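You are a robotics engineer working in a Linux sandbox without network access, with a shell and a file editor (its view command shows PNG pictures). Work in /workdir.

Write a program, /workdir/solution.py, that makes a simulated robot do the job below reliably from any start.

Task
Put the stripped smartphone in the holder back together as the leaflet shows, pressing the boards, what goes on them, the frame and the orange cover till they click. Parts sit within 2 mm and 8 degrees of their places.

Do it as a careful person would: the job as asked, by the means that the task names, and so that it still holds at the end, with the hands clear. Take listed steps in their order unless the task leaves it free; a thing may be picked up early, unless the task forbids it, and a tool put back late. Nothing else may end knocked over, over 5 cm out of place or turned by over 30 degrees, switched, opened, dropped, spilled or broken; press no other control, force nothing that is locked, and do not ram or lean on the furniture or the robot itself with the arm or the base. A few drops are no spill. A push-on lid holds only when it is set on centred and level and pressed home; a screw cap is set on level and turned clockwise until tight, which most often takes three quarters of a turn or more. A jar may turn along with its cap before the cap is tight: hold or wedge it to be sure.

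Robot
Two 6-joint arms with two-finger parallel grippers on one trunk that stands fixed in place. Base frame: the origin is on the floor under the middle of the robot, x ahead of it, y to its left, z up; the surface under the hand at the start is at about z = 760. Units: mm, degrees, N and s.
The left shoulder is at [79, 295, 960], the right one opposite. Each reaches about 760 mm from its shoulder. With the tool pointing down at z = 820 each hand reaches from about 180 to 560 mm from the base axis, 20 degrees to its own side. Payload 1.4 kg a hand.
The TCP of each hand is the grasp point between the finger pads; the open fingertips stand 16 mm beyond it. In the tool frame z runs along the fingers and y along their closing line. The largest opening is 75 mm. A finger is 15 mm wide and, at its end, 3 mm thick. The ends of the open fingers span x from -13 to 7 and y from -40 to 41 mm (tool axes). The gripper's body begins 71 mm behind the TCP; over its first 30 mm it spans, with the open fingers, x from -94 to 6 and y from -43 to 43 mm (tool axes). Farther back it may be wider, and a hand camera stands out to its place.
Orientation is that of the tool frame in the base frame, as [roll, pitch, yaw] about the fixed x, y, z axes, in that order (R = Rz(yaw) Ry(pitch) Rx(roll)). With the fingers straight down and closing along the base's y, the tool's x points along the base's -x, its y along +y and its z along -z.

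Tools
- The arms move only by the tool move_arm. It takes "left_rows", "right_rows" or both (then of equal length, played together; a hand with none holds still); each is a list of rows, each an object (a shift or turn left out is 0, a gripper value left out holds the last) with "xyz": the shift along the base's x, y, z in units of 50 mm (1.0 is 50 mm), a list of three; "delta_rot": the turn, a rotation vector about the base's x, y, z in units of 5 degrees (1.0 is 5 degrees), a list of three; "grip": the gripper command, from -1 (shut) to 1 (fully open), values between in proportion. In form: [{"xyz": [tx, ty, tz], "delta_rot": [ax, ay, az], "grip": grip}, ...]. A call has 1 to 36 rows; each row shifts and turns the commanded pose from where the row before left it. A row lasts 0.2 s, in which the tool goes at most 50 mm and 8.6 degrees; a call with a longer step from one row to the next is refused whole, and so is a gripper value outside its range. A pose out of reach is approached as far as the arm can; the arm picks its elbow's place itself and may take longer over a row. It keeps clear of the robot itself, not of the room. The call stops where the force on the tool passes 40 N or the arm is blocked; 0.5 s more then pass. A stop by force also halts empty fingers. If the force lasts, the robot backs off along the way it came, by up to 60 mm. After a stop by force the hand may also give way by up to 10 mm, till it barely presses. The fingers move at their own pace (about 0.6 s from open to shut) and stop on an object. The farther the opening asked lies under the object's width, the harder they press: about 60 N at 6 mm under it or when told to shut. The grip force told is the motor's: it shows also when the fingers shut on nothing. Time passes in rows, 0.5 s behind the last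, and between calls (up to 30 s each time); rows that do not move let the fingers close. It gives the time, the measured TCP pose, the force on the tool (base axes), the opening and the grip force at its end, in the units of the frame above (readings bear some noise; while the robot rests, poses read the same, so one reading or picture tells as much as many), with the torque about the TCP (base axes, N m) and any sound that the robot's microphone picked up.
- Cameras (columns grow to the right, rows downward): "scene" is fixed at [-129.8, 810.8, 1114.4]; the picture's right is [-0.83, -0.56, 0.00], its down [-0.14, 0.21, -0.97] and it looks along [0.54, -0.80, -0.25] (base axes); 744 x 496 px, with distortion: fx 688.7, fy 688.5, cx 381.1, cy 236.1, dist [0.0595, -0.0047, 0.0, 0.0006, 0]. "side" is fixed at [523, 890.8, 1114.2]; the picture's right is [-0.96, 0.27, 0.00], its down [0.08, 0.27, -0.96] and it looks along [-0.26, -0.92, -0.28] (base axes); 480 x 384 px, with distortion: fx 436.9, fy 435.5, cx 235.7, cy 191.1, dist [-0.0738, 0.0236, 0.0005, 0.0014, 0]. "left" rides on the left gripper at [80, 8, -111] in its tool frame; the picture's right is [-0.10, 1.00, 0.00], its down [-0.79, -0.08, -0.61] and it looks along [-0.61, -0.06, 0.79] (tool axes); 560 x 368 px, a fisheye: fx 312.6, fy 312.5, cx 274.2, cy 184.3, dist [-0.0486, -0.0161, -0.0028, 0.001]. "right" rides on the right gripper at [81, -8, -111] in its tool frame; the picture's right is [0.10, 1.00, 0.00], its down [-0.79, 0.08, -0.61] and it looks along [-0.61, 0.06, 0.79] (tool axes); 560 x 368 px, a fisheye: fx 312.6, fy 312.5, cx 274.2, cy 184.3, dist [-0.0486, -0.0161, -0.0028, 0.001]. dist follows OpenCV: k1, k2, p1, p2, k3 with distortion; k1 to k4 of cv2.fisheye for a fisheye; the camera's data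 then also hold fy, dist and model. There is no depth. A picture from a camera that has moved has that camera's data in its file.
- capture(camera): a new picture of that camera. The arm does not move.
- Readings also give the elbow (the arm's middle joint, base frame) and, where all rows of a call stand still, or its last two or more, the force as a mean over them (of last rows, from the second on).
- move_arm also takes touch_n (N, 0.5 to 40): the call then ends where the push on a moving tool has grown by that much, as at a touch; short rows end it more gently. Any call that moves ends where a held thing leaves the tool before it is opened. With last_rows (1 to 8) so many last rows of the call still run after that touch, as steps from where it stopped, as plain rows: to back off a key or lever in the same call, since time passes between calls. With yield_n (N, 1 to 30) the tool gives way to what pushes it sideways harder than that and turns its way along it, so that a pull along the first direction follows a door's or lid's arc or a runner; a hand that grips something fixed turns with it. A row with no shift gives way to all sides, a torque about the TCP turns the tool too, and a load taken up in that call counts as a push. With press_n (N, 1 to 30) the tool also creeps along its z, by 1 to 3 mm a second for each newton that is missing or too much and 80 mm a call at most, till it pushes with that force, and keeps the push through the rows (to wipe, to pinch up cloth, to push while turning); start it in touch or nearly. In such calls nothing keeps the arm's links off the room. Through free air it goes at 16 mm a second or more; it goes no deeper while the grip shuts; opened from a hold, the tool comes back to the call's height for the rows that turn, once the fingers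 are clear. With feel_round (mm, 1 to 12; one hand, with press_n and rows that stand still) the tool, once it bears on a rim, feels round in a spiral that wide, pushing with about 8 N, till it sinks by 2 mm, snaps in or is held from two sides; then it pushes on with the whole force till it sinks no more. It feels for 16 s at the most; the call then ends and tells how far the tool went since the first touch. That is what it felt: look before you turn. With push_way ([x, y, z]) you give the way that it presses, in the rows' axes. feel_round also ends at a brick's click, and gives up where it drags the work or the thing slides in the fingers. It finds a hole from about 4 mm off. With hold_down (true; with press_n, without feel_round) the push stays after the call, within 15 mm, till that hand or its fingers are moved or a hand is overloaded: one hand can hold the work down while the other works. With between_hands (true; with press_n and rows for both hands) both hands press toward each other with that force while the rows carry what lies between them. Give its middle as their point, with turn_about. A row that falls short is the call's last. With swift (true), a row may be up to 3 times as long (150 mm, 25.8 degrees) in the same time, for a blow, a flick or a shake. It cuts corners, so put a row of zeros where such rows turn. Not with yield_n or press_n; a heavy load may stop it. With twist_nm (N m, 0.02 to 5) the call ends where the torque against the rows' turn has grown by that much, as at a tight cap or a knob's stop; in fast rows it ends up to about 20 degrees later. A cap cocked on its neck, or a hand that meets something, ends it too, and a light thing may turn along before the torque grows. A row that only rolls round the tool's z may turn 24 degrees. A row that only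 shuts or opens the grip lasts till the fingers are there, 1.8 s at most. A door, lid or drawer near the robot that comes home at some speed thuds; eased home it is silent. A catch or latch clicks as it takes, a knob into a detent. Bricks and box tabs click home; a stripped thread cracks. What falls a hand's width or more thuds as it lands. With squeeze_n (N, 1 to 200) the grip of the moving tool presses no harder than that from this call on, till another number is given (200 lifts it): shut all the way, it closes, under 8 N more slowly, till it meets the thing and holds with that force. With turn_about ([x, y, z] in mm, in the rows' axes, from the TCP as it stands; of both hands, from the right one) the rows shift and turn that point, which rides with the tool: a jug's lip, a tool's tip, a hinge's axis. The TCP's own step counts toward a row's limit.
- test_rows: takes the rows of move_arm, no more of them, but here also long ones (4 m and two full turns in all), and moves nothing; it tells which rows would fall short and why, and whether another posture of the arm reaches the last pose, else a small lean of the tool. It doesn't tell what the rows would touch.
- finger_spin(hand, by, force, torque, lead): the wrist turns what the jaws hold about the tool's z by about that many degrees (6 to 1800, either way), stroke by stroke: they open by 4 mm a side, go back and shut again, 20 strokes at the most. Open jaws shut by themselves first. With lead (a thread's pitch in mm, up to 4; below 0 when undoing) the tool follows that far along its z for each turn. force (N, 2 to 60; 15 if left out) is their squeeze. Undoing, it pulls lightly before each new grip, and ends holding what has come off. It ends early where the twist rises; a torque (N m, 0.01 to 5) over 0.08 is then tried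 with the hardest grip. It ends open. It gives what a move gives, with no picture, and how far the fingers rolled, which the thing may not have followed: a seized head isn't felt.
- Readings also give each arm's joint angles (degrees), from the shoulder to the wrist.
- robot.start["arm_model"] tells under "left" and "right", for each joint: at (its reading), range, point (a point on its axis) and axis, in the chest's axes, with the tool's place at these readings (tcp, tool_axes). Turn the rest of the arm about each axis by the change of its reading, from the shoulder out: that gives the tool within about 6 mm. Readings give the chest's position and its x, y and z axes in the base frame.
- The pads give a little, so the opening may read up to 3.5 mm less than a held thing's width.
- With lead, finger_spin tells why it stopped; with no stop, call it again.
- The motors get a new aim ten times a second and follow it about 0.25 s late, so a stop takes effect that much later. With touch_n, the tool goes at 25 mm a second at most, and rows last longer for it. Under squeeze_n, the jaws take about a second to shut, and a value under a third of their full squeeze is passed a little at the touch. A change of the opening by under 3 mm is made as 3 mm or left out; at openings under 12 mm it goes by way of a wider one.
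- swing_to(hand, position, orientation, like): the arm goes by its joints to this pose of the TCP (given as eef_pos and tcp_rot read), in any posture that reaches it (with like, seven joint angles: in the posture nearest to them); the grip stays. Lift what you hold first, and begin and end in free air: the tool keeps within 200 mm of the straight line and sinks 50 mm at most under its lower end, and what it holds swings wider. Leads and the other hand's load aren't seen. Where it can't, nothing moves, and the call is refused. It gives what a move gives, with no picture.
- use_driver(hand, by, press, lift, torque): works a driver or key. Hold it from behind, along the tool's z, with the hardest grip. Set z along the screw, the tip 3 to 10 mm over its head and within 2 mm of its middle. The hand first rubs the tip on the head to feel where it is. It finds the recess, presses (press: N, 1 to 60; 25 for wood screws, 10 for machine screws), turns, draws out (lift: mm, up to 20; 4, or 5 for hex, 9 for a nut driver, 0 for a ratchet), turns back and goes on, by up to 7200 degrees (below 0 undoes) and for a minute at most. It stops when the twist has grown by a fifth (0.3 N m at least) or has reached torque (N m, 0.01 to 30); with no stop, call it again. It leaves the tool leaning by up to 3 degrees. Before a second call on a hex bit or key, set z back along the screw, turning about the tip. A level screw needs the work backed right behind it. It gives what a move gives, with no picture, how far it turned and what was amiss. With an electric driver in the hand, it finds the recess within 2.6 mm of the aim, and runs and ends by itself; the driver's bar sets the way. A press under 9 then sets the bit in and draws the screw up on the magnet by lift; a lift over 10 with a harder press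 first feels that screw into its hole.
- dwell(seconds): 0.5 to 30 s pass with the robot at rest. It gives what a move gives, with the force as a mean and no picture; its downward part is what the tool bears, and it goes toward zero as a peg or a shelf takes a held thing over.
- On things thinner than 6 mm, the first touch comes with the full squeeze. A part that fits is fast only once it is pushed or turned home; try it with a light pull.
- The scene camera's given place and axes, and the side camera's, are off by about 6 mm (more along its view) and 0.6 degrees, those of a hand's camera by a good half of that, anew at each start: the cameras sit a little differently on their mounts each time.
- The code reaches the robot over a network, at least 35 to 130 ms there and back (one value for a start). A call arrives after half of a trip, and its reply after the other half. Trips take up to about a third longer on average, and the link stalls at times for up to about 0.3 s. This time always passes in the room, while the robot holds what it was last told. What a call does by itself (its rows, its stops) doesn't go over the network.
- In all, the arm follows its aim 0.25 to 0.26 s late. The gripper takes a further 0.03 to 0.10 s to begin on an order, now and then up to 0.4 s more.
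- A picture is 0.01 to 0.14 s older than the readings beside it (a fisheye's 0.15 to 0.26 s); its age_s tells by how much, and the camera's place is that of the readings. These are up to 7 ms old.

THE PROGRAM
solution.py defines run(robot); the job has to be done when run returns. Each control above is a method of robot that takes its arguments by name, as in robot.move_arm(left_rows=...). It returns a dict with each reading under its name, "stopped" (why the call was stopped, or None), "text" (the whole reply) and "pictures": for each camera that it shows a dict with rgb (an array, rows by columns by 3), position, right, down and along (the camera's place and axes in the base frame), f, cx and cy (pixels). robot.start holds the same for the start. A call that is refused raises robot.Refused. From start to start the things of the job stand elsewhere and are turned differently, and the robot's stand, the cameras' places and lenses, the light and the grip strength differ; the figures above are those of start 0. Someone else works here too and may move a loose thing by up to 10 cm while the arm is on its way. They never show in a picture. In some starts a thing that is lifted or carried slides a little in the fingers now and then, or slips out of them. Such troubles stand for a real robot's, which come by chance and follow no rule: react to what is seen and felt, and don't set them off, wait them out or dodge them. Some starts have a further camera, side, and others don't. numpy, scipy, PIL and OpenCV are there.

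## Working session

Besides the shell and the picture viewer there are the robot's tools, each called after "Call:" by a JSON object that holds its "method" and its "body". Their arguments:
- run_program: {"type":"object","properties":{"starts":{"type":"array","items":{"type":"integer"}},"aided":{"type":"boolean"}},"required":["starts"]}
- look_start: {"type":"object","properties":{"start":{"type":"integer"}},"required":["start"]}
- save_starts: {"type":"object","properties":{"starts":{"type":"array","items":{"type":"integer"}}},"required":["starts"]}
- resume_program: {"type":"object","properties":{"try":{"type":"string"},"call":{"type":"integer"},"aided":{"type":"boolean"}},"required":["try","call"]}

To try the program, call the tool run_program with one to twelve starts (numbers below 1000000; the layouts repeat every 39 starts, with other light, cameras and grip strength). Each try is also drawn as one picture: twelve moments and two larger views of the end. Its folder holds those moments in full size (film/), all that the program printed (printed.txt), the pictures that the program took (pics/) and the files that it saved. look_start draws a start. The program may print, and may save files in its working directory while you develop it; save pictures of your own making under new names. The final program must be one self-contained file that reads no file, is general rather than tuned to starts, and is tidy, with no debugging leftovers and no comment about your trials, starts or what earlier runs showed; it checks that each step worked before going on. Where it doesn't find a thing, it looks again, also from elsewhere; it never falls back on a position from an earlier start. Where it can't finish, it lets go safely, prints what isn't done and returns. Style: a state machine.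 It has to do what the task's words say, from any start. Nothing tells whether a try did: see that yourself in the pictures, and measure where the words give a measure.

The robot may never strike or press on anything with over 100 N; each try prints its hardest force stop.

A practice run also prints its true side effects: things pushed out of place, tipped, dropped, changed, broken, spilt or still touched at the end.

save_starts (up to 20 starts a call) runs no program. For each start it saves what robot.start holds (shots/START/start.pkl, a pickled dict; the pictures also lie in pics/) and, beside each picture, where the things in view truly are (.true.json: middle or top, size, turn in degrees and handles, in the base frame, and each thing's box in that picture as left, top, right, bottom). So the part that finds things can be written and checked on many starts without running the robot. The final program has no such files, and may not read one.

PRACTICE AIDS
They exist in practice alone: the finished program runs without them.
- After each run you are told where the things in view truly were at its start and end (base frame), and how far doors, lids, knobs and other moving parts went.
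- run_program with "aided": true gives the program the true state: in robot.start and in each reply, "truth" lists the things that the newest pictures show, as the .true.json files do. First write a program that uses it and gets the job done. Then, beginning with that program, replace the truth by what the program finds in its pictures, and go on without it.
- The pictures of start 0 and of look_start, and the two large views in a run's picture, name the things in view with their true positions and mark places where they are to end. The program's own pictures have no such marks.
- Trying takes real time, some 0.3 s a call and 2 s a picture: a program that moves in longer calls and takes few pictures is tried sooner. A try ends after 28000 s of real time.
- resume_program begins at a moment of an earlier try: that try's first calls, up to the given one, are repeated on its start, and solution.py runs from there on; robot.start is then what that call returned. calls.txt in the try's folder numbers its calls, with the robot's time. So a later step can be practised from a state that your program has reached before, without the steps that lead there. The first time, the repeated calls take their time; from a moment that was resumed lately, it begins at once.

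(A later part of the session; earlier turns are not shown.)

```bash
cd /workdir; cat dev/src/10_geometry* dev/src/20_shapes* dev/src/25_parts*
```

```text
import copy
import enum
import functools
import itertools
import math
from collections import Counter
from dataclasses import dataclass, replace

import cv2
import numpy as np
from scipy.spatial.transform import Rotation

cv2.setNumThreads(1)
DEG = math.pi / 180


# ---------------------------------------------------------------- geometry

def pose(rotation=None, place=(0, 0, 0)):
    m = np.eye(4)
    if rotation is not None:
        m[:3, :3] = rotation
    m[:3, 3] = place
    return m


def shift(x=0.0, y=0.0, z=0.0):
    return pose(None, (x, y, z))


def inverse(m):
    return pose(m[:3, :3].T, -m[:3, :3].T @ m[:3, 3])


def apply(m, points):
    return np.asarray(points, float) @ m[:3, :3].T + m[:3, 3]


def spin(axis, angle):
    """Rotation matrix about a unit axis (radians)."""
    x, y, z = axis
    c, s = math.cos(angle), math.sin(angle)
    t = 1 - c
    return np.array([[t * x * x + c, t * x * y - s * z, t * x * z + s * y],
                     [t * x * y + s * z, t * y * y + c, t * y * z - s * x],
                     [t * x * z - s * y, t * y * z + s * x, t * z * z + c]])


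def turn(axis, degrees):
    """Pose that turns about the x, y or z axis."""
    return pose(spin(np.eye(3)["xyz".index(axis)], degrees * DEG))


def from_vector(vector):
    angle = math.sqrt(vector @ vector)
    return spin(vector / angle, angle) if angle > 1e-12 else np.eye(3)


def to_vector(rotation):
    return cv2.Rodrigues(np.ascontiguousarray(rotation))[0].ravel() if np.trace(rotation) < 2.99 else \
        0.5 * np.array([rotation[2, 1] - rotation[1, 2], rotation[0, 2] - rotation[2, 0],
                        rotation[1, 0] - rotation[0, 1]]) * (1 + (3 - np.trace(rotation)) / 6)


def from_twist(twist):
    return pose(from_vector(twist[3:]), twist[:3])


def to_twist(m):
    return np.concatenate([m[:3, 3], to_vector(m[:3, :3])])


def miss_between(a, b):
    """The shift and turn that lead from one pose to another, in the outer frame's axes."""
    return np.concatenate([b[:3, 3] - a[:3, 3], to_vector(b[:3, :3] @ a[:3, :3].T)])


def apart(a, b):
    """Distance (mm) and angle (degrees) between two poses."""
    twist = to_twist(inverse(a) @ b)
    return np.linalg.norm(twist[:3]), np.linalg.norm(twist[3:]) / DEG


def heading(m):
    return math.atan2(m[1, 0], m[0, 0]) / DEG


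def unit(vector):
    vector = np.asarray(vector, float)
    return vector / (np.linalg.norm(vector, axis=-1, keepdims=True) + 1e-12)


def certainty(mm, degrees):
    """Information matrix of a pose that is known to within these spreads."""
    spread = np.concatenate([np.broadcast_to(mm, 3), np.broadcast_to(degrees, 3) * DEG])
    return np.diag(spread ** -2.0)


FINGERS_DOWN = pose(np.diag([-1.0, 1.0, -1.0]))


def hand_pose(place, bearing=0.0, lean=0.0):
    """The hand with its fingers closing level, leaning its tips out towards a bearing."""
    return shift(*place) @ turn("z", bearing) @ turn("y", -lean) @ FINGERS_DOWN


# ---------------------------------------------------------------- edge models
# An edge model has a row for each sample point: place, direction, the way into the face that it
# bounds, the colour step expected on entering that face (zero: any), and the normals of the two
# faces that meet there.

UP = np.array([0.0, 0.0, 1.0])
ANY = (0, 0, 0)
BLUE, YELLOW, DARK, WOOD = np.array([[45, 130, 160], [200, 160, 40], [65, 65, 68], [150, 115, 50.0]])


def edge(a, b, inward, step=ANY, faces=(UP, UP), gap=2.0, trim=1.0):
    a, b = np.array(a, float), np.array(b, float)
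    length = np.linalg.norm(b - a)
    trim = min(trim, length / 3)
    along = np.linspace(trim, length - trim, max(2, round((length - 2 * trim) / gap) + 1))
    rest = np.concatenate([unit(b - a), inward, unit(step), *faces])
    return np.hstack([a + along[:, None] * unit(b - a), np.tile(rest, (len(along), 1))])


def outline(x0, x1, y0, y1, z, step=ANY, gap=2.0, trim=1.0):
    """The four edges of a level rectangle."""
    more = dict(step=step, gap=gap, trim=trim)
    return np.vstack([edge((x0, y0, z), (x0, y1, z), (1, 0, 0), **more),
                      edge((x1, y0, z), (x1, y1, z), (-1, 0, 0), **more),
                      edge((x0, y0, z), (x1, y0, z), (0, 1, 0), **more),
                      edge((x0, y1, z), (x1, y1, z), (0, -1, 0), **more)])


def moved(edges, m):
    vectors = edges.reshape(-1, 6, 3).copy()
    vectors[:, [0, 1, 2, 4, 5]] = vectors[:, [0, 1, 2, 4, 5]] @ m[:3, :3].T
    vectors[:, 0] += m[:3, 3]
    return vectors.reshape(-1, 18)


# ---------------------------------------------------------------- the bench
# The mat frame has its origin on the mat under the holder's middle, x away from the robot,
# y along the phone towards its camera end and z up.

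TABLE_Z, TABLE_EDGE, STAND_Z = -6.0, -220.0, 6.8
MAT = (-190.2, 79.9, -330.8, 330.8)
JAWS = [(30.9, 35.95, -21.25, 21.25), (-35.95, -30.9, -21.25, 21.25),
        (-16.3, 16.3, 71.5, 76.53), (-16.3, 16.3, -76.53, -71.5)]
JAW_Z = 19.3
HOLDER = (39.92, 88.0, 15.58)
FLOOR_Z = 19.5
TRAVEL_Z = 68.0
STAND_FRONT, STAND_TOP, PILLAR = 167.0, 855.0, 85.0     # the robot's stand and the radius of a shoulder on it
LEAFLET_FOOT, LEAFLET_NORMAL, LEAFLET_SPAN = np.array([83.0, 0, -3]), np.array([-0.866, 0, 0.5]), (-170, 260)
LEAFLET_CORNERS = np.array([[LEAFLET_FOOT[0] + x, y, z] for x, z in ((0, -3), (35, 57), (200, -3)) for y in LEAFLET_SPAN])
HOLDER_CORNERS = np.array([[x * sx, y * sy, z] for sx, sy in itertools.product((-1, 1), repeat=2)
                           for x, y, z in ((*HOLDER[:2], 0), HOLDER, (36, 77, 22))])
KNOB_CORNERS = np.array(list(itertools.product((-10, 10), (-112, -88), (0, 19))), float)


def bench_edges():
    x, y, z = HOLDER
    x0, x1, y0, y1 = MAT
    rows = [outline(*jaw, JAW_Z, YELLOW - DARK, gap=1.5) for jaw in JAWS]
    for inward, a, b in (((-1, 0, 0), (x, -y, z), (x, y, z)), ((0, 1, 0), (-x, -y, z), (x, -y, z)),
                         ((0, -1, 0), (-x, y, z), (x, y, z))):
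        rows.append(edge(a, b, inward, DARK - BLUE, (np.array(inward),) * 2, gap=3.0, trim=3.0))
    for inward, a, b, beyond in (((-1, 0, 0), (x1, y0, 0), (x1, y1, 0), WOOD),
                                 ((1, 0, 0), (x0, y0, 0), (x0, y1, 0), DARK),
                                 ((0, 1, 0), (x0, y0, 0), (x1, y0, 0), DARK),
                                 ((0, -1, 0), (x0, y1, 0), (x1, y1, 0), DARK)):
        rows.append(edge(a, b, inward, BLUE - beyond, gap=7.0, trim=15.0))
    return np.vstack(rows)


BENCH_EDGES = bench_edges()

# ---------------------------------------------------------------- the hand
# In the tool frame the straight side of the fingers faces the camera (+x), and they flare out
# on the other side.

TIP_Z, TIP_HALF, TIP_THICK = 15.9, 6.0, 2.7
TIP = np.array([0, 0, TIP_Z])
FULL_OPENING = 75.0
WRIST, WRIST_LINK = np.array([-44, 0, -166.3]), 74.0      # where the last two axes meet, and how far behind the one before lies
HAND_HULL = np.array([[x, y, z] for x, z, half in ((6, -58, 55), (-94, -60, 55), (-98, -130, 45), (-90, -200, 50),
                                                   (0, -200, 50), (102, -110, 24), (82, -92, 24))
                      for y in (-half, half)])
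FINGER_SECTIONS = [(TIP_Z, -TIP_HALF, TIP_THICK), (1, -18, 5.2), (-12.3, -30, 7.5), (-28, -48, 14), (-45, -70, 21),
                   (-60, -90, 23)]      # z, the flared side's x, thickness


def finger_corners(opening, side):
    return np.array([[x, side * (opening / 2 + y), z] for z, back, thick in FINGER_SECTIONS
                     for x in (TIP_HALF, back) for y in (0, thick)])


def finger_edges(opening):
    rows = []
    for side in (-1, 1):
        inner_tip, outer_tip, knee, root, back_tip, flare = (np.array([
            [5.7, 0, 14.75], [6.06, 2.69, 15.44], [6.18, 7.51, -12.28], [6.26, 21.08, -45], [-6.18, -0.1, 13.95],
            [-30.9, 0.78, -14]]) + [0, opening / 2, 0]) * [1, side, 1]
        front, inner = np.eye(3)[0], np.array([0, -side, 0])
        for a, b, inward, face in ((outer_tip, knee, inner, front), (knee, root, inner, front),
                                   (inner_tip, outer_tip, -UP, front), (inner_tip, back_tip, -UP, inner),
                                   (back_tip, flare, front, inner)):
            rows.append(edge(a, b, inward, (-0.4, -1, -1), (face, face), gap=1.6, trim=1.5))
    return np.vstack(rows)


# ---------------------------------------------------------------- the parts
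# A part's frame has its origin under its middle and, once it is seated, the mat frame's axes.

class Paint(enum.Enum):
    """Brightness against the mat's (log), red over green, green over blue; then their spreads."""
    MAT = (-0.2, -0.22, -0.065, 0.35, 0.055, 0.03)
    TABLE = (-1.2, 0.035, 0.04, 0.3, 0.04, 0.035)
    WOOD = (-0.1, 0.13, 0.25, 0.4, 0.04, 0.06)
    RED = (-0.28, 0.31, 0.02, 0.3, 0.09, 0.04)
    AMBER = (-0.1, 0.17, 0.135, 0.35, 0.05, 0.045)
    ORANGE = (-0.2, 0.27, 0.125, 0.4, 0.055, 0.04)
    BLACK = (-0.85, -0.01, 0.0, 0.4, 0.05, 0.04)
    GREY = (-0.45, -0.01, 0.01, 0.35, 0.045, 0.04)
    STEEL = (0.0, 0.01, 0.025, 0.45, 0.04, 0.035)
    WHITE = (0.4, 0.0, 0.02, 0.35, 0.045, 0.04)
    GOLD = (0.1, 0.08, 0.16, 0.5, 0.045, 0.06)
    YELLOW = (0.05, 0.1, 0.26, 0.35, 0.045, 0.09)
    BLUE = (-0.3, -0.07, -0.14, 0.3, 0.045, 0.045)
    GREEN = (-0.45, -0.19, 0.14, 0.4, 0.11, 0.07)
    NAVY = (-0.5, -0.06, -0.07, 0.4, 0.06, 0.06)
    SHADOW = (-1.5, -0.12, -0.04, 0.5, 0.08, 0.04)
    DIM_WHITE = (-0.35, -0.04, 0.0, 0.35, 0.06, 0.04)
    DIM_ORANGE = (-0.75, 0.18, 0.11, 0.4, 0.07, 0.05)
    MIRROR = (-0.6, -0.2, -0.045, 0.4, 0.09, 0.035)

    @property
    def rgb(self):
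        light, warm, green = self.value[:3]
        return math.exp(light) * (1 + np.array([2 * warm + green, green - warm, -warm - 2 * green]))


PAINTS = list(Paint)
TINTS = np.float32([paint.value for paint in PAINTS]).reshape(-1, 2, 3)


@dataclass
class Shape:
    """A block, a disc or a flat patch on a part; one without paint is a hole."""
    size: tuple
    z: tuple
    paint: Paint
    side: Paint = None
    at: tuple = (0.0, 0.0)
    corner: float = 0.0
    solid: bool = True

    def covers(self, points, margin=0.0):
        beyond = np.abs(points[:, :2] - self.at) - np.array(self.size) / 2 + self.corner
        return np.linalg.norm(np.maximum(beyond, 0), axis=1) + np.minimum(beyond.max(1), 0) < self.corner + margin

    def rim(self, gap):
        """Points round its outline, and their outward normals."""
        flat, points, normals = np.array(self.size) / 2 - self.corner, [], []
        trim = 0 if self.corner else 0.9
        for normal in np.array([[1, 0], [0, 1], [-1, 0], [0, -1]]):
            across = normal[::-1] * [-1, 1]
            out, half = abs(flat @ normal), abs(flat @ across)
            if half > trim:
                for along in np.linspace(trim - half, half - trim, max(2, int(2 * half / gap))):
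                    points.append((out + self.corner) * normal + along * across)
                    normals.append(normal)
            count = math.ceil(self.corner * math.pi / 2 / gap)
            for angle in (np.arange(count) + 0.5) * math.pi / 2 / max(count, 1):
                normals.append(normal * math.cos(angle) + across * math.sin(angle))
                points.append(out * normal + half * across + self.corner * normals[-1])
        return np.array(points) + self.at, np.column_stack([normals, np.zeros(len(normals))])


def patch(size, z, paint, at=(0.0, 0.0), corner=0.0):
    return Shape(size, (z, z), paint, None, at, corner, False)


def spot(width, z, paint, at=(0.0, 0.0)):
    return patch((width, width), z, paint, at, width / 2)


def socket(size, at, board):
    """The low wall round a seat on a board."""
    return [Shape((size[0] + 2.5, size[1] + 2.5), (2, 3.1), Paint.WHITE, None, at), patch(size, 2.85, board, at)]


@dataclass
class Grip:
    """Two opposite faces: their normal's axis, their middle, how far apart and how long and high they are."""
    axis: int
    middle: tuple
    width: float
    length: float
    z: tuple
    floor: float        # the fingers stay this far over the part's underside at its seat
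    cost: float = 0.0


class Guide(enum.Enum):
    """What leads a part into its seat; the value is the way to draw its low corner, outwards or inwards."""
    POCKET = 1
    NOTHING = 0
    LID = -1


class Part:
    """A part with its seat (on the phone or on a board), the height of the rim round that, and where to press it."""

    def __init__(self, name, shapes, seat, symmetry, rim, grips=None, floor=0.0, on=None, guide=Guide.POCKET,
                 clicks=True, press=(0, 0, 0), on_stand=False):
        self.name, self.shapes, self.symmetry, self.on, self.clicks = name, shapes, symmetry, on, clicks
        self.seat, self.rim, self.guide, self.on_stand = shift(*seat), rim, guide, on_stand
        self.press_at, self.press_opening = np.array(press[:2], float), press[2]
        solids = [shape for shape in shapes if shape.solid]
        self.half = np.max([np.abs(s.at) + np.array(s.size) / 2 for s in solids], axis=0)
        self.height = max(s.z[1] for s in solids)
        self.radius = np.linalg.norm(self.half)
        self.small = self.radius < 12
        self.middle = np.array([0, 0, self.height / 2])
        self.corners = np.array(list(itertools.product(*zip(-self.half, self.half), (0, self.height))))
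        self.skirt = np.array([[*point, min(self.height, 3)] for point in Shape(2 * self.half, (0, 0), None).rim(1.5)[0]])
        self.blocks = np.array([[[*(s.at + k * np.array(s.size) / 2), z] for k, z in zip((-1, 1), s.z)] for s in solids])
        self.grips = grips or [Grip(axis, (0, 0), 2 * self.half[axis], 2 * self.half[1 - axis], (0, self.height), floor)
                               for axis in (0, 1) if 2 * self.half[axis] < FULL_OPENING - 10]
        self.edges = np.vstack([rows for shape in shapes for rows in self.edges_of(shape)])
        self.samples = np.vstack([rows for shape in shapes if shape.paint for rows in self.samples_of(shape)])

    def edges_of(self, shape):
        points, outward = shape.rim(1.2 if self.radius < 20 else 2.0)
        below = [s.paint for s in self.shapes[:self.shapes.index(shape)] if s.covers(np.array([shape.at]))[0]]
        step = unit(shape.paint.rgb - below[-1].rgb) if below and shape.paint and below[-1] else ANY
        each = np.ones((len(points), 1))
        along = np.cross(UP, outward)
        yield np.hstack([points, each * shape.z[1], along, -outward, each * step, each * UP, each * UP])
        if shape.side:
            facing = outward - 0.25 * UP
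            yield np.hstack([points, each * shape.z[0], along, each * UP, each * ANY, facing, facing])
            yield np.hstack([points, each * shape.z[0], along, -outward, each * ANY, each * -UP, each * -UP])

    def samples_of(self, shape):
        """Rows of place, normal, area and paint over its faces."""
        def rows(points, z, normals, area, paint):
            return np.column_stack(np.broadcast_arrays(*points.T, z, *np.transpose(normals), area, PAINTS.index(paint)))
        size, gap = np.array(shape.size), max(1.1, math.sqrt(np.prod(shape.size)) / 9)
        counts = np.ceil(size / gap).astype(int)
        grid = (np.indices(counts).reshape(2, -1).T + 0.5) / counts * size - size / 2 + shape.at
        grid = grid[shape.covers(grid)]
        later = self.shapes[self.shapes.index(shape) + 1:]
        bare = ~np.any([s.covers(grid) for s in later] + [np.zeros(len(grid), bool)], axis=0)
        yield rows(grid[bare], shape.z[1], UP, np.prod(size / counts), shape.paint)
        if shape.side:
            yield rows(grid, shape.z[0], -UP, np.prod(size / counts), shape.paint)
            points, outward = shape.rim(1.5 * gap)
            for part in (0.3, 0.7):
                yield rows(points, np.interp(part, (0, 1), shape.z), outward, 0.75 * gap * np.ptp(shape.z), shape.side)

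    def edges_from(self, eye):
        """The edges that the part itself doesn't hide from a place in its frame."""
        points = self.edges[:, None, :3]
        way = unit(eye - points) + 1e-9
        inset = np.array([0.5, 0.5, 0.3])
        a, b = (self.blocks[:, 0] + inset - points) / way, (self.blocks[:, 1] - inset - points) / way
        hidden = np.maximum(np.minimum(a, b).max(2), 0.6) < np.maximum(a, b).min(2)
        return self.edges[~hidden.any(1)]

    def turns(self):
        """The turns about its z that leave it as it is."""
        return [turn("z", 360 * i / self.symmetry) for i in range(self.symmetry)]

    def facings(self):
        """The rotations that lay it on each of its faces, the upright one first."""
        sides = [turn("x", 90), turn("x", 180)] + [turn("y", 90)] * (self.symmetry < 4)
        return [np.eye(4)] + sides * int(self.small)


def make_parts():
    """The parts in the leaflet's order."""
    p = Paint
    loose = dict(rim=2.1, floor=3.0, clicks=False)
    logic = Part("logic board", [
        Shape((50, 34.5), (0, 2), p.NAVY, p.SHADOW), *socket((13.1, 15.2), (13.15, -7.85), p.NAVY),
        *socket((15.2, 14.2), (-11.5, -6.7), p.NAVY), *socket((10.2, 10.2), (12.0, 10.7), p.NAVY),
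        *socket((12.2, 12.2), (-12.5, 10.2), p.NAVY),
        *[Shape((3.5, 12.05), (2, 6.55), p.STEEL, None, (x, 0.1)) for x in (-23.27, 23.27)]],
        (0, 30.7, FLOOR_Z), 1, 2.1, on_stand=True,
        grips=[Grip(0, (0, 0.1), 50, 12, (2, 6.5), 3.0)] + [Grip(1, (x, 0.1), 12, 3.5, (2, 6.5), 3.4, 3) for x in (-23.3, 23.3)])
    charging = Part("charging board", [
        Shape((28.1, 21.3), (0, 2), p.GREEN, p.SHADOW), *socket((12.2, 18.3), (-7.02, -0.36), p.GREEN),
        Shape((7, 6.85), (2, 5.55), p.WHITE, None, (6.75, -7.9))],
        (-5.6, -53.5, FLOOR_Z), 1, 2.1, on_stand=True, press=(-1, 2, 0),
        grips=[Grip(axis, (6.75, -7.9), 7, 7, (2, 5.5), floor) for axis, floor in ((0, 3.3), (1, 2.7))])
    return [
        Part("headphone module", [Shape((7.9, 12.9), (0, 5.7), p.WHITE, p.DIM_WHITE),
                                  *[patch((5.85, 1.55), 5.9, p.GOLD, (0, y)) for y in (-3.63, 0, 3.63)]],
             (17, 57.8, FLOOR_Z), 2, **loose),
        Part("selfie camera", [Shape((9.1, 9.1), (0, 5.0), p.AMBER, p.DIM_ORANGE), spot(5.85, 5.25, p.BLACK)],
             (-17, 59.5, FLOOR_Z), 4, **loose),
        Part("earpiece", [Shape((13.95, 6.95), (0, 4.95), p.BLACK, p.SHADOW), patch((11.4, 4.9), 5.15, p.RED)],
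             (0, 61, FLOOR_Z), 2, **loose),
        Part("vibration motor", [Shape((9.85, 9.85), (0, 5.1), p.WHITE, p.MIRROR, corner=4.925), spot(6.6, 5.25, p.BLUE)],
             (17.5, -55.5, FLOOR_Z), 12, **loose),
        charging, logic,
        Part("sim reader", [Shape((13.1, 15.1), (0, 3.7), p.WHITE, p.DIM_WHITE), patch((7.9, 8.9), 3.9, p.RED),
                            patch((4.7, 5.3), 3.95, p.GOLD)],
             (13.15, -7.85, 2), 2, 1.6, floor=2.1, on=logic, on_stand=True),
        Part("shield can", [Shape((15.0, 14.05), (0, 3.7), p.GOLD, p.GREEN)],
             (-11.6, -8.2, 2), 2, 1.6, floor=2.1, on=logic, on_stand=True),
        Part("wide camera", [Shape((10, 10), (0, 5.15), p.BLACK, p.SHADOW), spot(5.8, 5.9, p.BLUE), spot(2.8, 5.9, p.BLACK)],
             (12.0, 10.7, 2), 4, 1.6, floor=2.8, on=logic),
        Part("main camera", [Shape((11.9, 11.9), (0, 6.75), p.WHITE, p.MIRROR), spot(9.65, 7.15, p.BLACK)],
             (-12.5, 10.2, 2), 4, 1.6, floor=3.4, on=logic),
        Part("loudspeaker", [Shape((11.9, 18), (0, 5.2), p.GREY, p.SHADOW), patch((8.5, 13.3), 5.6, p.STEEL)],
             (-6.7, -0.6, 2), 2, 1.6, floor=2.8, on=charging),
        Part("battery", [Shape((48, 52), (0, 5.85), p.WHITE, p.DIM_WHITE), patch((48, 4.4), 5.9, p.YELLOW, (0, 23.8))],
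             (0, -15.1, FLOOR_Z), 1, **loose),
        Part("link strip", [Shape((7.2, 60.2), (4.3, 5.27), p.AMBER),
                            *[Shape((6.3, 5.1), (0, 5.55), p.WHITE, p.SHADOW, (0, y)) for y in (-33.33, 33.33)]],
             (1.4, -14.7, FLOOR_Z + 2), 2, 1.6, guide=Guide.NOTHING, press=(0, 0, 64),
             grips=[Grip(0, (0, 0), 7, 30, (4.3, 5.3), 3.6)]),
        Part("connector clip", [Shape((18.6, 9.1), (1.4, 2.35), p.STEEL),
                                *[Shape((5.6, 8.9), (0, 3.6), p.STEEL, p.MIRROR, (x, 0)) for x in (-12.1, 12.1)],
                                *[spot(1.85, 3.7, p.BLACK, (x, 0)) for x in (-12.0, 12.0)]],
             (1.4, -11.7, 5.7), 2, 0.8, floor=1.0, on=logic, guide=Guide.NOTHING, on_stand=True),
        Part("mid frame", [Shape((55.6, 137), (0, 10.5), p.GREY, p.SHADOW, corner=7.2), patch((53, 53.9), 10.5, None, (0, -14.95)),
                           patch((36.6, 13.4), 10.7, p.WHITE, (0, 23.66)), spot(10.7, 10.5, None, (-12.5, 40.75)),
                           spot(8.7, 10.5, None, (12.1, 41.25))],
             (0, 0, FLOOR_Z), 1, 4.0, floor=4.0, guide=Guide.LID, press=(0, -13, 66)),
        Part("rear cover", [Shape((59.05, 140), (0, 10.3), p.ORANGE, p.DIM_ORANGE, corner=9.3),
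                            patch((41.9, 17.9), 10.7, p.BLACK, (0, 40.73), 5.2)],
             (0, 0, FLOOR_Z + 1), 1, 7.0, floor=4.0, guide=Guide.LID, press=(0, 0, 40))]
```

```bash
cd /workdir; cat dev/src/30_view* dev/src/35_find*
```

```text
# ---------------------------------------------------------------- pictures

class View:
    """A picture with its lens and its camera's pose."""

    def __init__(self, picture):
        self.rgb = picture["rgb"]
        self.focal = np.array([picture["f"], picture.get("fy", picture["f"])])
        self.centre = np.array([picture["cx"], picture["cy"]])
        self.dist = np.array(picture.get("dist", np.zeros(5)), float)
        self.fisheye = picture.get("model") == "fisheye"
        axes = np.array([picture["right"], picture["down"], picture["along"]]).T
        self.camera = pose(Rotation.from_matrix(axes).as_matrix(), picture["position"])
        self.free = np.zeros(self.rgb.shape[:2], bool)
        self.free[4:-4, 4:-4] = True
        self.q = self.opening = self.hand = None

    def tints(self):
        """Its colours as Paint gives them, with the mat as the standard of light."""
        image = self.rgb.astype(np.float32)
        mat = (blueness(image) > 0.9) & self.free
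        if mat.sum() < 200:
            mat = self.free
        else:
            cast = np.median(image[mat][:, 1] / image[mat][:, 2]) / 0.84
            image *= np.float32([1 / cast, 1, cast])
        light = image[..., 1:].mean(2)
        total, share = (cv2.GaussianBlur(cv2.resize(np.float32(a), None, fx=1 / 8, fy=1 / 8, interpolation=cv2.INTER_AREA),
                                         (0, 0), 3) for a in (light * mat, mat))
        level = cv2.resize((total + 0.02 * np.median(light[mat])) / (share + 0.02), light.shape[::-1])
        red, green, blue = np.moveaxis(image / (level[..., None] + 1), 2, 0)
        whole = red + green + blue + 0.2
        return np.dstack([np.log(whole / 3), (red - green) / whole, (green - blue) / whole]).astype(np.float32)

    @property
    def eye(self):
        return self.camera[:3, 3]

    def lens(self, points):
        """Pixels of points in the camera's frame."""
        k, flat, depth = self.dist, points[..., :2], points[..., 2:]
        if self.fisheye:
            radius = np.linalg.norm(flat, axis=-1, keepdims=True) + 1e-9
            angle = np.minimum(np.arctan2(radius, depth), 1.3)
            a2 = angle * angle
            flat = flat * angle * (1 + a2 * (k[0] + a2 * (k[1] + a2 * (k[2] + a2 * k[3])))) / radius
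        else:
            flat = np.clip(flat / np.maximum(depth, 1e-3), -1.2, 1.2)
            r2 = (flat * flat).sum(-1, keepdims=True)
            flat = flat * (1 + r2 * (k[0] + r2 * k[1]))
        return flat * self.focal + self.centre

    def pixels(self, points):
        return self.lens(apply(inverse(self.camera), points))

    def shows(self, pixels):
        rows, columns = self.free.shape
        u = np.clip(np.rint(pixels[..., 0]).astype(int), 0, columns - 1)
        v = np.clip(np.rint(pixels[..., 1]).astype(int), 0, rows - 1)
        return self.free[v, u]

    def colours(self, pixels, image=None):
        flat = pixels.astype(np.float32).reshape(-1, pixels.shape[-2], 2)
        image = self.rgb.astype(np.float32) if image is None else image
        parts = [cv2.remap(image, flat[i:i + 30000], None, cv2.INTER_LINEAR) for i in range(0, len(flat), 30000)]
        return np.concatenate(parts).reshape(*pixels.shape[:-1], -1)

    def plan(self, x, y, z):
        """Colours on a level grid (rows x, columns y), and where they are seen."""
        pixels = self.pixels(np.stack(np.broadcast_arrays(x[:, None], y[None], z), -1))
        return self.colours(pixels), self.shows(pixels)

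    def hide_hand(self, mount, margin, cargo=()):
        """Leaves out what the fingers, and any convex things in them, cover."""
        hidden = np.zeros(self.free.shape, np.uint8)
        fingers = [finger_corners(self.opening, side) for side in (-1, 1)]
        for piece in [*(f[:12] for f in fingers), *(f[8:] for f in fingers), *cargo]:
            corners = self.lens(apply(inverse(mount), piece))
            cv2.fillConvexPoly(hidden, cv2.convexHull(np.rint(16 * corners).astype(np.int32)), 1, shift=4)
        hidden = cv2.dilate(hidden, cv2.getStructuringElement(cv2.MORPH_ELLIPSE, (2 * margin + 1,) * 2))
        v, u = np.indices(hidden.shape)
        self.free = (hidden == 0) & (np.hypot(u - self.centre[0], v - self.centre[1]) < 0.9 * self.focal[0])
        self.free &= (v > 3) & (v < self.centre[1] + 0.3 * self.focal[1]) & (u > 3) & (u < u.max() - 3)


def find_edges(view, placed, edges, reach):
    """Looks across each visible model edge for the picture's edge.

    Returns its offsets (pixels), their strengths, and the offsets' slopes for a twist of the model.
    """
    to_camera = inverse(view.camera) @ placed
    sight = unit(inverse(to_camera)[:3, 3] - edges[:, :3])
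    edges = edges[((sight * edges[:, 12:15]).sum(1) > 0.03) | ((sight * edges[:, 15:18]).sum(1) > 0.03)]
    points = apply(to_camera, edges[:, :3])
    pixels = view.lens(points)
    seen = view.shows(pixels)
    edges, points, pixels = edges[seen], points[seen], pixels[seen]
    if not len(edges):
        return np.zeros(0), np.zeros(0), np.zeros((0, 6))
    slopes = np.stack([view.lens(points + 0.01 * axis) - pixels for axis in to_camera[:3, :3].T], 1) / 0.01
    along = unit((slopes * edges[:, 3:6, None]).sum(1))
    across = np.stack([-along[:, 1], along[:, 0]], 1)
    across *= np.where(((slopes * edges[:, 6:9, None]).sum(1) * across).sum(1) < 0, -1, 1)[:, None]
    steps = np.arange(-reach - 1, reach + 1.01, 0.5)
    grid = (pixels[:, None, None] + steps[:, None, None] * across[:, None, None]
            + np.array([-1.0, 0, 1])[:, None] * along[:, None, None]).astype(np.float32)
    profile = cv2.remap(view.rgb.astype(np.float32), grid.reshape(len(edges), -1, 2), None, cv2.INTER_CUBIC)
    profile = profile.reshape(len(edges), len(steps), 3, 3).mean(2)
    change, steps = profile[:, 2:] - profile[:, :-2], steps[1:-1]
    size = np.linalg.norm(change, axis=2) + 1e-6
    expected = np.maximum((change * edges[:, None, 9:12]).sum(2), 0) ** 2 / size
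    response = np.where(edges[:, 9:12].any(1)[:, None], expected, size)
    before, middle, after = response[:, :-2], response[:, 1:-1], response[:, 2:]
    merit = np.where((middle >= before) & (middle >= after), middle, 0) * np.exp(-0.5 * (steps[1:-1] / reach) ** 2)
    best = np.arange(len(edges)), merit.argmax(1)
    a, b, c = before[best], middle[best], after[best]
    offsets = steps[1:-1][best[1]] + 0.25 * np.clip((a - c) / (a - 2 * b + c - 1e-9), -1, 1)
    slopes = (slopes * across[:, None]).sum(2)
    return offsets, np.where(merit[best] > 0, b, 0), np.hstack([slopes, np.cross(edges[:, :3], slopes)])


@dataclass
class Fit:
    pose: np.ndarray
    information: np.ndarray
    matched: float      # how many sample points lie on an edge of the picture
    share: float        # and what part of the visible ones that is
    resemblance: float = 0.0


def fit_edges(sights, start, information, reaches, expected=None):
    """The pose at which edge models lie best on their pictures; sights are (view, edges) pairs."""
    expected = start if expected is None else expected
    placed, total, matched, count = start, information, 0.0, 0
    for reach in reaches:
        offsets, strengths, slopes = map(np.concatenate, zip(*(
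            find_edges(view, placed, edges, reach) for view, edges in sights)))
        trust = strengths ** 2 / (strengths ** 2 + 6.0 ** 2)
        strayed, twist = to_twist(inverse(expected) @ placed), np.zeros(6)
        for width in (0.8, 0.6, 0.4, 0.3, 0.3):
            weights = 4 * trust / (1 + ((offsets - slopes @ twist) / max(width * reach, 0.5)) ** 2) ** 2
            total = (slopes * weights[:, None]).T @ slopes + information
            twist = np.linalg.solve(total, slopes.T @ (weights * offsets) - information @ strayed)
        placed = placed @ from_twist(twist)
        matched, count = (trust * (np.abs(offsets - slopes @ twist) < 0.7)).sum(), len(offsets)
    return Fit(placed, total, matched, matched / max(count, 1))


def blueness(colours):
    """From 0 to 1: how much a colour is the mat's."""
    red, green, blue = np.moveaxis(colours, -1, 0)
    cool = (np.minimum(green, blue) - red) / (np.maximum(green, blue) + 25)
    even = green / (blue + 1)
    return np.clip((cool - 0.14) / 0.14, 0, 1) * np.clip((even - 0.58) / 0.1, 0, 1) * np.clip((1.25 - even) / 0.15, 0, 1)


def find_mat(views, height):
    """The mat frame in the base frame, roughly, from pictures whose cameras are in the base frame."""
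    cell, best = 5.0, (0.0, None)
    x, y = np.arange(-100, 1100, cell), np.arange(-800, 800, cell)
    votes = np.zeros((len(x), len(y)), np.float32)
    for view in views:
        colours, seen = view.plan(x, y, height)
        blue = blueness(colours)
        votes += seen * (blue - 0.5 * (1 - blue) * (colours[..., 0] > 1.3 * colours[..., 2] + 10) - 0.1)
    u, v = np.meshgrid(np.arange(-50, 51) * cell, np.arange(-80, 81) * cell, indexing="ij")
    for bearing in range(-12, 13, 2):
        local = apply(turn("z", -bearing), np.stack([u, v, 0 * u], -1))
        depth = np.minimum.reduce([local[..., 0] - MAT[0], MAT[1] - local[..., 0],
                                   local[..., 1] - MAT[2], MAT[3] - local[..., 1]])
        pattern = (np.clip(depth / cell, -1, 1) * (depth > -40)).astype(np.float32)
        scores = cv2.matchTemplate(votes, pattern, cv2.TM_CCORR) / (pattern > 0).sum()
        i, j = np.unravel_index(scores.argmax(), scores.shape)
        if scores[i, j] > best[0]:
            best = scores[i, j], shift(x[i + 50], y[j + 80], height) @ turn("z", bearing)
    return best[1] if best[0] > 0.25 else None


def find_bench(view):
    """Guesses at the bench's pose in a view whose camera pose may be far off."""
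    cell = 2.0
    x, y = np.arange(-260, 150, cell), np.arange(-400, 400, cell)
    u, v = np.meshgrid(x[20:-20], y[20:-20], indexing="ij")
    low, low_seen = view.plan(x, y, 0.0)
    high, high_seen = view.plan(x, y, JAW_Z)
    blue = (blueness(low) - 0.5) * low_seen
    yellow = np.clip(5 * (high[..., 1] - high[..., 2]) / (high.sum(-1) + 30), 0, 1) * high_seen
    guesses = []
    for bearing in (-6, -3, 0, 3, 6):
        a, b, _ = np.moveaxis(apply(turn("z", -bearing), np.stack([u, v, 0 * u], -1)), -1, 0)
        depth = np.minimum.reduce([a - MAT[0], MAT[1] - a, b - MAT[2], MAT[3] - b])
        jaws = sum(((a > x0 - 1) & (a < x1 + 1) & (b > y0) & (b < y1)) for x0, x1, y0, y1 in JAWS).astype(np.float32)
        patterns = ((blue, np.clip(depth / 6, -1, 1) * (np.abs(depth) < 25)),
                    (yellow, 12 * (cv2.GaussianBlur(jaws, (0, 0), 1) - cv2.GaussianBlur(jaws, (0, 0), 3))))
        scores = [cv2.matchTemplate(image.astype(np.float32), pattern.astype(np.float32), cv2.TM_CCORR)
                  for image, pattern in patterns]
        for score in (scores[0] + scores[1], scores[1]):
            i, j = np.unravel_index(score.argmax(), score.shape)
            guesses.append(shift((i - 20) * cell, (j - 20) * cell) @ turn("z", bearing))
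    return guesses


# ---------------------------------------------------------------- finding parts

def over_mat(points):
    """How far points lie within the mat's outline (negative outside)."""
    x, y = points[..., 0], points[..., 1]
    return np.minimum(np.minimum(x - MAT[0], MAT[1] - x), np.minimum(y - MAT[2], MAT[3] - y))


def over_holder(point, margin=0.0):
    return bool(np.all(np.abs(point[:2]) < np.array(HOLDER[:2]) + margin))


def likeness(tint, paint):
    """From 0 to 1: how much tints are those of a paint, given by its number."""
    return np.exp(-0.5 * (((tint - TINTS[paint, 0]) / TINTS[paint, 1]) ** 2).sum(-1))


class Plan:
    """A view as seen from straight above, with each cell's evidence for each paint."""

    def __init__(self, view, middle, reach, cell, hidden=(), height=0.0):
        self.eye, self.cell, self.height = view.eye, cell, height
        x, y = (np.arange(m - r, m + r, cell) for m, r in zip(middle[:2], np.broadcast_to(reach, 2)))
        self.origin = np.array([x[0], y[0]])
        grid = np.stack(np.broadcast_arrays(x[:, None], y[None], height), -1)
        pixels = view.pixels(grid)
        self.tint, self.seen = view.colours(pixels, view.tints), view.shows(pixels)
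        self.seen[[0, -1]] = self.seen[:, [0, -1]] = False
        ground = self.eye + (grid - self.eye) * self.eye[2] / (self.eye[2] - height)
        depth = over_mat(ground)
        mat, table, wood = (likeness(self.tint, PAINTS.index(p)) for p in (Paint.MAT, Paint.TABLE, Paint.WOOD))
        self.plain = np.maximum(mat * (depth > -8), (depth < 6) * np.maximum(table, wood))
        self.plain[self.cover(HOLDER_CORNERS)] = 0.08
        self.seen &= (ground[..., 0] > TABLE_EDGE) & ~self.cover(LEAFLET_CORNERS)
        for corners in hidden:
            self.seen &= ~self.cover(corners)
        self.layers = {}

    def cells(self, points):
        scale = (self.eye[2] - self.height) / (self.eye[2] - points[..., 2:])
        return (self.eye[:2] + (points[..., :2] - self.eye[:2]) * scale - self.origin) / self.cell

    def cover(self, points):
        """The cells behind a convex thing."""
        mask = np.zeros(self.seen.shape, np.uint8)
        cv2.fillConvexPoly(mask, cv2.convexHull(np.rint(self.cells(points)[:, ::-1]).astype(np.int32)), 1)
        return mask > 0

    def evidence(self, paint):
        if paint not in self.layers:
            self.layers[paint] = self.seen * np.log((likeness(self.tint, paint) + 0.015) / (self.plain + 0.04))
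        return self.layers[paint]

    def weigh(self, part, poses, shifts):
        """The evidence for a part at each pose (rows) moved by each level shift (columns), and how much of it is seen."""
        paints, layer = np.unique(part.samples[:, 7].astype(int), return_inverse=True)
        layers = np.float32([self.evidence(paint) for paint in paints])
        scores, shares = np.zeros((2, len(poses), len(shifts)))
        for row, placed in enumerate(poses):
            points, normals = apply(placed, part.samples[:, :3]), part.samples[:, 3:6] @ placed[:3, :3].T
            sight = self.eye - points - [*shifts.mean(0), 0]
            areas = part.samples[:, 6] * (sight * normals).sum(1) / sight[:, 2] * np.where(normals[:, 2] > 0.5, 1, 0.5)
            facing = areas > 0.1 * part.samples[:, 6]
            points, areas = points[facing], areas[facing] / areas[facing].sum()
            scale, cells = (self.eye[2] - self.height) / (self.eye[2] - points[:, 2]) / self.cell, self.cells(points)
            u, v = (np.clip((cells[:, i] + shifts[:, i, None] * scale + 0.5).astype(int), 0, size - 1)
                    for i, size in enumerate(self.seen.shape))
            scores[row], shares[row] = layers[layer[facing], u, v] @ areas, self.seen[u, v] @ areas
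        return scores, shares


class Chart(Plan):
    """The whole bench from straight above, pieced together from many views."""

    def __init__(self, views, paints, hidden):
        self.layers, total = dict.fromkeys(paints, 0.0), 1e-6
        for view in views:
            plan = Plan(view, (-60, 0), (165, 370), 1.6, hidden, 5.0)
            places = np.moveaxis(np.indices(plan.seen.shape), 0, -1) * plan.cell + plan.origin
            weight = plan.seen * (200 ** 2 / (((places - view.eye[:2]) ** 2).sum(-1) + view.eye[2] ** 2)) ** 2
            total = total + weight
            for paint in paints:
                self.layers[paint] = self.layers[paint] + weight * plan.evidence(paint)
        self.layers = {paint: np.float32(layer / total) for paint, layer in self.layers.items()}
        self.eye, self.cell, self.height, self.origin = np.array([0, 0, 1e6]), plan.cell, plan.height, plan.origin
        self.seen = total > 0.02

    def likely_places(self, part, facing, count):
        """Where a part that lies on this face may be."""
        best = np.max([self.layers[paint] for paint in set(part.samples[:, 7].astype(int))], axis=0)
        blurred = cv2.GaussianBlur(np.maximum(best, 0), (0, 0), max(1.0, 0.4 * min(part.half) / self.cell))
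        stride = int(np.clip(min(part.half) / 4, 1, 3))
        places = np.argwhere(blurred[::stride, ::stride] > 0.12) * stride * self.cell + self.origin
        if not len(places):
            return []
        places = places[::1 + len(places) // 2500]
        poses = [resting(part, turn("z", bearing) @ facing, (0, 0), 0.0) for bearing in bearings_of(part, facing)]
        scores, found = self.weigh(part, poses, places)[0].max(0), []
        while len(found) < count and scores.max() > -0.3:
            found.append(places[scores.argmax()])
            scores[np.linalg.norm(places - found[-1], axis=1) < max(12, 0.6 * part.radius)] = -math.inf
        return found


def bearings_of(part, facing):
    """Enough bearings to try for a part on this face."""
    span = 360 / part.symmetry if abs(facing[2, 2]) > 0.5 else 360
    return np.linspace(0, span, math.ceil(span / min(20, 300 / part.radius)), endpoint=False)


def levels_at(part, place, reach):
    """The heights of what may bear a part near a place; None stands for leaning on the mat's edge."""
    depth = over_mat(np.asarray(place))
    if over_holder(place):
        return [FLOOR_Z - 3, FLOOR_Z + 1, FLOOR_Z + 6]
    return ([0.0] * int(depth > -reach) + [TABLE_Z] * int(depth < reach - min(part.half))
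            + [None] * int(-part.radius - reach < depth < reach) + [STAND_Z] * int(part.on_stand and depth > 0))


def resting(part, facing, place, level):
    """The pose of a part with this rotation whose middle is over a place."""
    rotation, corners = facing[:3, :3], part.corners - part.middle
    if level is None:
        beyond = np.array([MAT[0] - place[0], place[0] - MAT[1], MAT[2] - place[1], place[1] - MAT[3]])
        outward = np.array([[-1, 0, 0], [1, 0, 0], [0, -1, 0], [0, 1, 0]])[beyond.argmax()]
        extent, thickness, tilt = (corners @ rotation.T @ outward).max(), (corners @ rotation[2]).max(), 0.0
        for _ in range(4):
            tilt = min(50 * DEG, math.atan2(-TABLE_Z, beyond.max() + extent * math.cos(tilt) - thickness * math.sin(tilt)))
        rotation, level = spin(np.cross(UP, outward), tilt) @ rotation, TABLE_Z
    return shift(place[0], place[1], level - (corners @ rotation[2]).min()) @ pose(rotation) @ shift(*-part.middle)


@dataclass
class Find:
    score: float
    pose: np.ndarray
    level: float


def plans_about(views, part, place, reach, hidden=(), count=3):
    """Plans round a place from the views that show it best."""
    ring = np.array([[place[0] + x, place[1] + y, 5.0] for x, y in itertools.product(np.linspace(-1, 1, 3) * part.radius, repeat=2)])
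    merits = [view.shows(view.pixels(ring)).mean() * (200 / np.linalg.norm(view.eye - ring[4])) ** 2 for view in views]
    return [Plan(views[i], place, part.radius + reach + (50 if over_holder(place, 20) else 24), 0.6 if part.small else 1.1, hidden)
            for i in np.argsort(merits)[::-1][:count] if merits[i] > 0.25 * max(merits) > 0]


def search(plans, part, around, reach, bearings, facing, level):
    """The best pose of a part within reach of a place, and the evidence for it."""
    step = np.clip(min(part.half) / 3, 1.4, 4)
    spread = step * np.arange(-(reach // step), reach // step + 1)
    shifts = np.stack(np.meshgrid(spread, spread), -1).reshape(-1, 2)
    fine = np.stack(np.meshgrid(*[np.linspace(-1, 1, 5)] * 2), -1).reshape(-1, 2)
    around, swing = np.array(around[:2], float), np.ptp(bearings) / max(len(bearings) - 1, 1)
    for _ in range(3):
        poses = [resting(part, turn("z", bearing) @ facing, around, level) for bearing in bearings]
        scores, shares = np.sum([plan.weigh(part, poses, shifts) for plan in plans], axis=0)
        scores /= np.maximum(shares, 0.9)
        i, j = np.unravel_index(scores.argmax(), scores.shape)
        around += shifts[j]
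        found = Find(scores[i, j], shift(*shifts[j]) @ poses[i], level)
        bearings, shifts = bearings[i] + swing * np.linspace(-0.7, 0.7, 3 if part.small else 5), step * fine
        step, swing = step / 2.5, swing / 2.5
    depth = over_mat(around)
    if level == 0 and depth < -1.5 or level is None and depth > 2.5 or level == TABLE_Z and depth > 2 - min(part.half):
        found.score -= 0.5      # it couldn't lie so
    return found


def search_lies(plans, part, place, reach, facings):
    """The best way for a part to lie near a place; the plain ways are preferred."""
    finds = []
    for facing, level in itertools.product(facings, levels_at(part, place, reach) if plans else []):
        finds.append(search(plans, part, place, reach, bearings_of(part, facing), facing, level))
        finds[-1].score -= 0.2 * (facing[2, 2] < 0.5) + 0.1 * (level is None) + 0.15 * (part.on_stand and level != STAND_Z)
    return max(finds, key=lambda find: find.score, default=Find(-math.inf, None, None))


def silhouette(part, placed, margin=1.5):
    return apply(placed, part.corners + margin * np.sign(part.corners - part.middle) * [1, 1, 0.3])


def take_stock(views, parts, hidden, shunned):
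    """Finds these parts in the views, the large ones first; shunned are (part, place) pairs known to be wrong."""
    found, hidden = {}, list(hidden)
    for least, all_faces, small in ((0.9, False, False), (1.2, False, True), (0.7, True, True)):
        missing = [part for part in parts if part not in found and (small or not part.small)]
        if not missing:
            continue
        chart = Chart(views, {int(paint) for part in missing for paint in part.samples[:, 7]}, hidden)
        offers = []
        for part in missing:
            facings, places = part.facings()[:4 if all_faces else 1], []
            for facing in facings:
                for place in chart.likely_places(part, facing, 3 if part.small else 2):
                    if all(np.linalg.norm(place - other) > 8 for other in places + [at for p, at in shunned if p is part]):
                        places.append(place)
            for place in places:
                reach = 7 if part.small else 10
                offers.append((search_lies(plans_about(views, part, place, reach, hidden), part, place, reach, facings), part))
        offers = [offer for offer in offers if offer[0].score > least]
        for find, part in sorted(offers, key=lambda offer: -offer[0].score * offer[1].half.prod() ** 0.3):
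            middle = apply(find.pose, part.middle)[None]
            if part not in found and all(gap_to(middle, [(other.pose, p.blocks)]) > 2 for p, other in found.items()):
                found[part] = find
                hidden.append(silhouette(part, find.pose))
    return found


def fit_part(views, part, start, information, reaches=(3, 2, 1.5), expected=None):
    sights = [(view, part.edges_from(apply(inverse(start), view.eye))) for view in views]
    return fit_edges(sights, start, information, reaches, expected)


def lying(placed, rise, tilt):
    """Information matrix of a part that lies on something, with its height and tilt known so well."""
    to_outer = np.kron(np.eye(2), placed[:3, :3])
    return to_outer.T @ certainty((2, 2, rise), (tilt, tilt, 8)) @ to_outer


def lies_flat(placed):
    return np.abs(placed[2, :3]).max() > math.cos(1.5 * DEG)


def fit_lying(views, part, start):
    """The pose of a part on the bench, from a rough one."""
    if not lies_flat(start):
        return fit_part(views, part, start, lying(start, 1.2, 8 if part.small else 3), (4, 3, 2, 1.5)).pose
    flat = fit_part(views, part, start, lying(start, 0.03, 0.05))
    free = flat if part.small else fit_part(views, part, flat.pose, lying(start, 2, 3), (6, 4, 2.5, 1.5))
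    return free.pose if free.matched > 1.15 * flat.matched + 5 else flat.pose


def resemblance(views, part, placed):
    """From 0 to 1: how well the pictures' colours match those of a part at a pose."""
    points, normals = apply(placed, part.samples[:, :3]), part.samples[:, 3:6] @ placed[:3, :3].T
    total, seen = 0.0, 1e-6
    for view in views:
        pixels = view.pixels(points)
        areas = part.samples[:, 6] * np.maximum((unit(view.eye - points) * normals).sum(1), 0) * view.shows(pixels)
        areas *= np.where(part.samples[:, 5] > 0.5, 1, 0.3)
        total += likeness(view.colours(pixels[None], view.tints)[0], part.samples[:, 7].astype(int)) ** 0.3 @ areas
        seen += areas.sum()
    return total / seen


def best_fit(views, part, expected, information, nudges):
    """The best of several edge fits, begun at these shifts from where a part is expected."""
    fits = [fit_part(views, part, expected @ shift(*nudge), information, (2.5, 1.5, 1.5), expected) for nudge in nudges]
    for fit in fits:
        fit.resemblance = resemblance(views, part, fit.pose)
    return max(fits, key=lambda f: (f.share + 0.1) * (f.resemblance + 0.1) * (1 - 0.01 * apart(expected, f.pose)[0] ** 2))
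```

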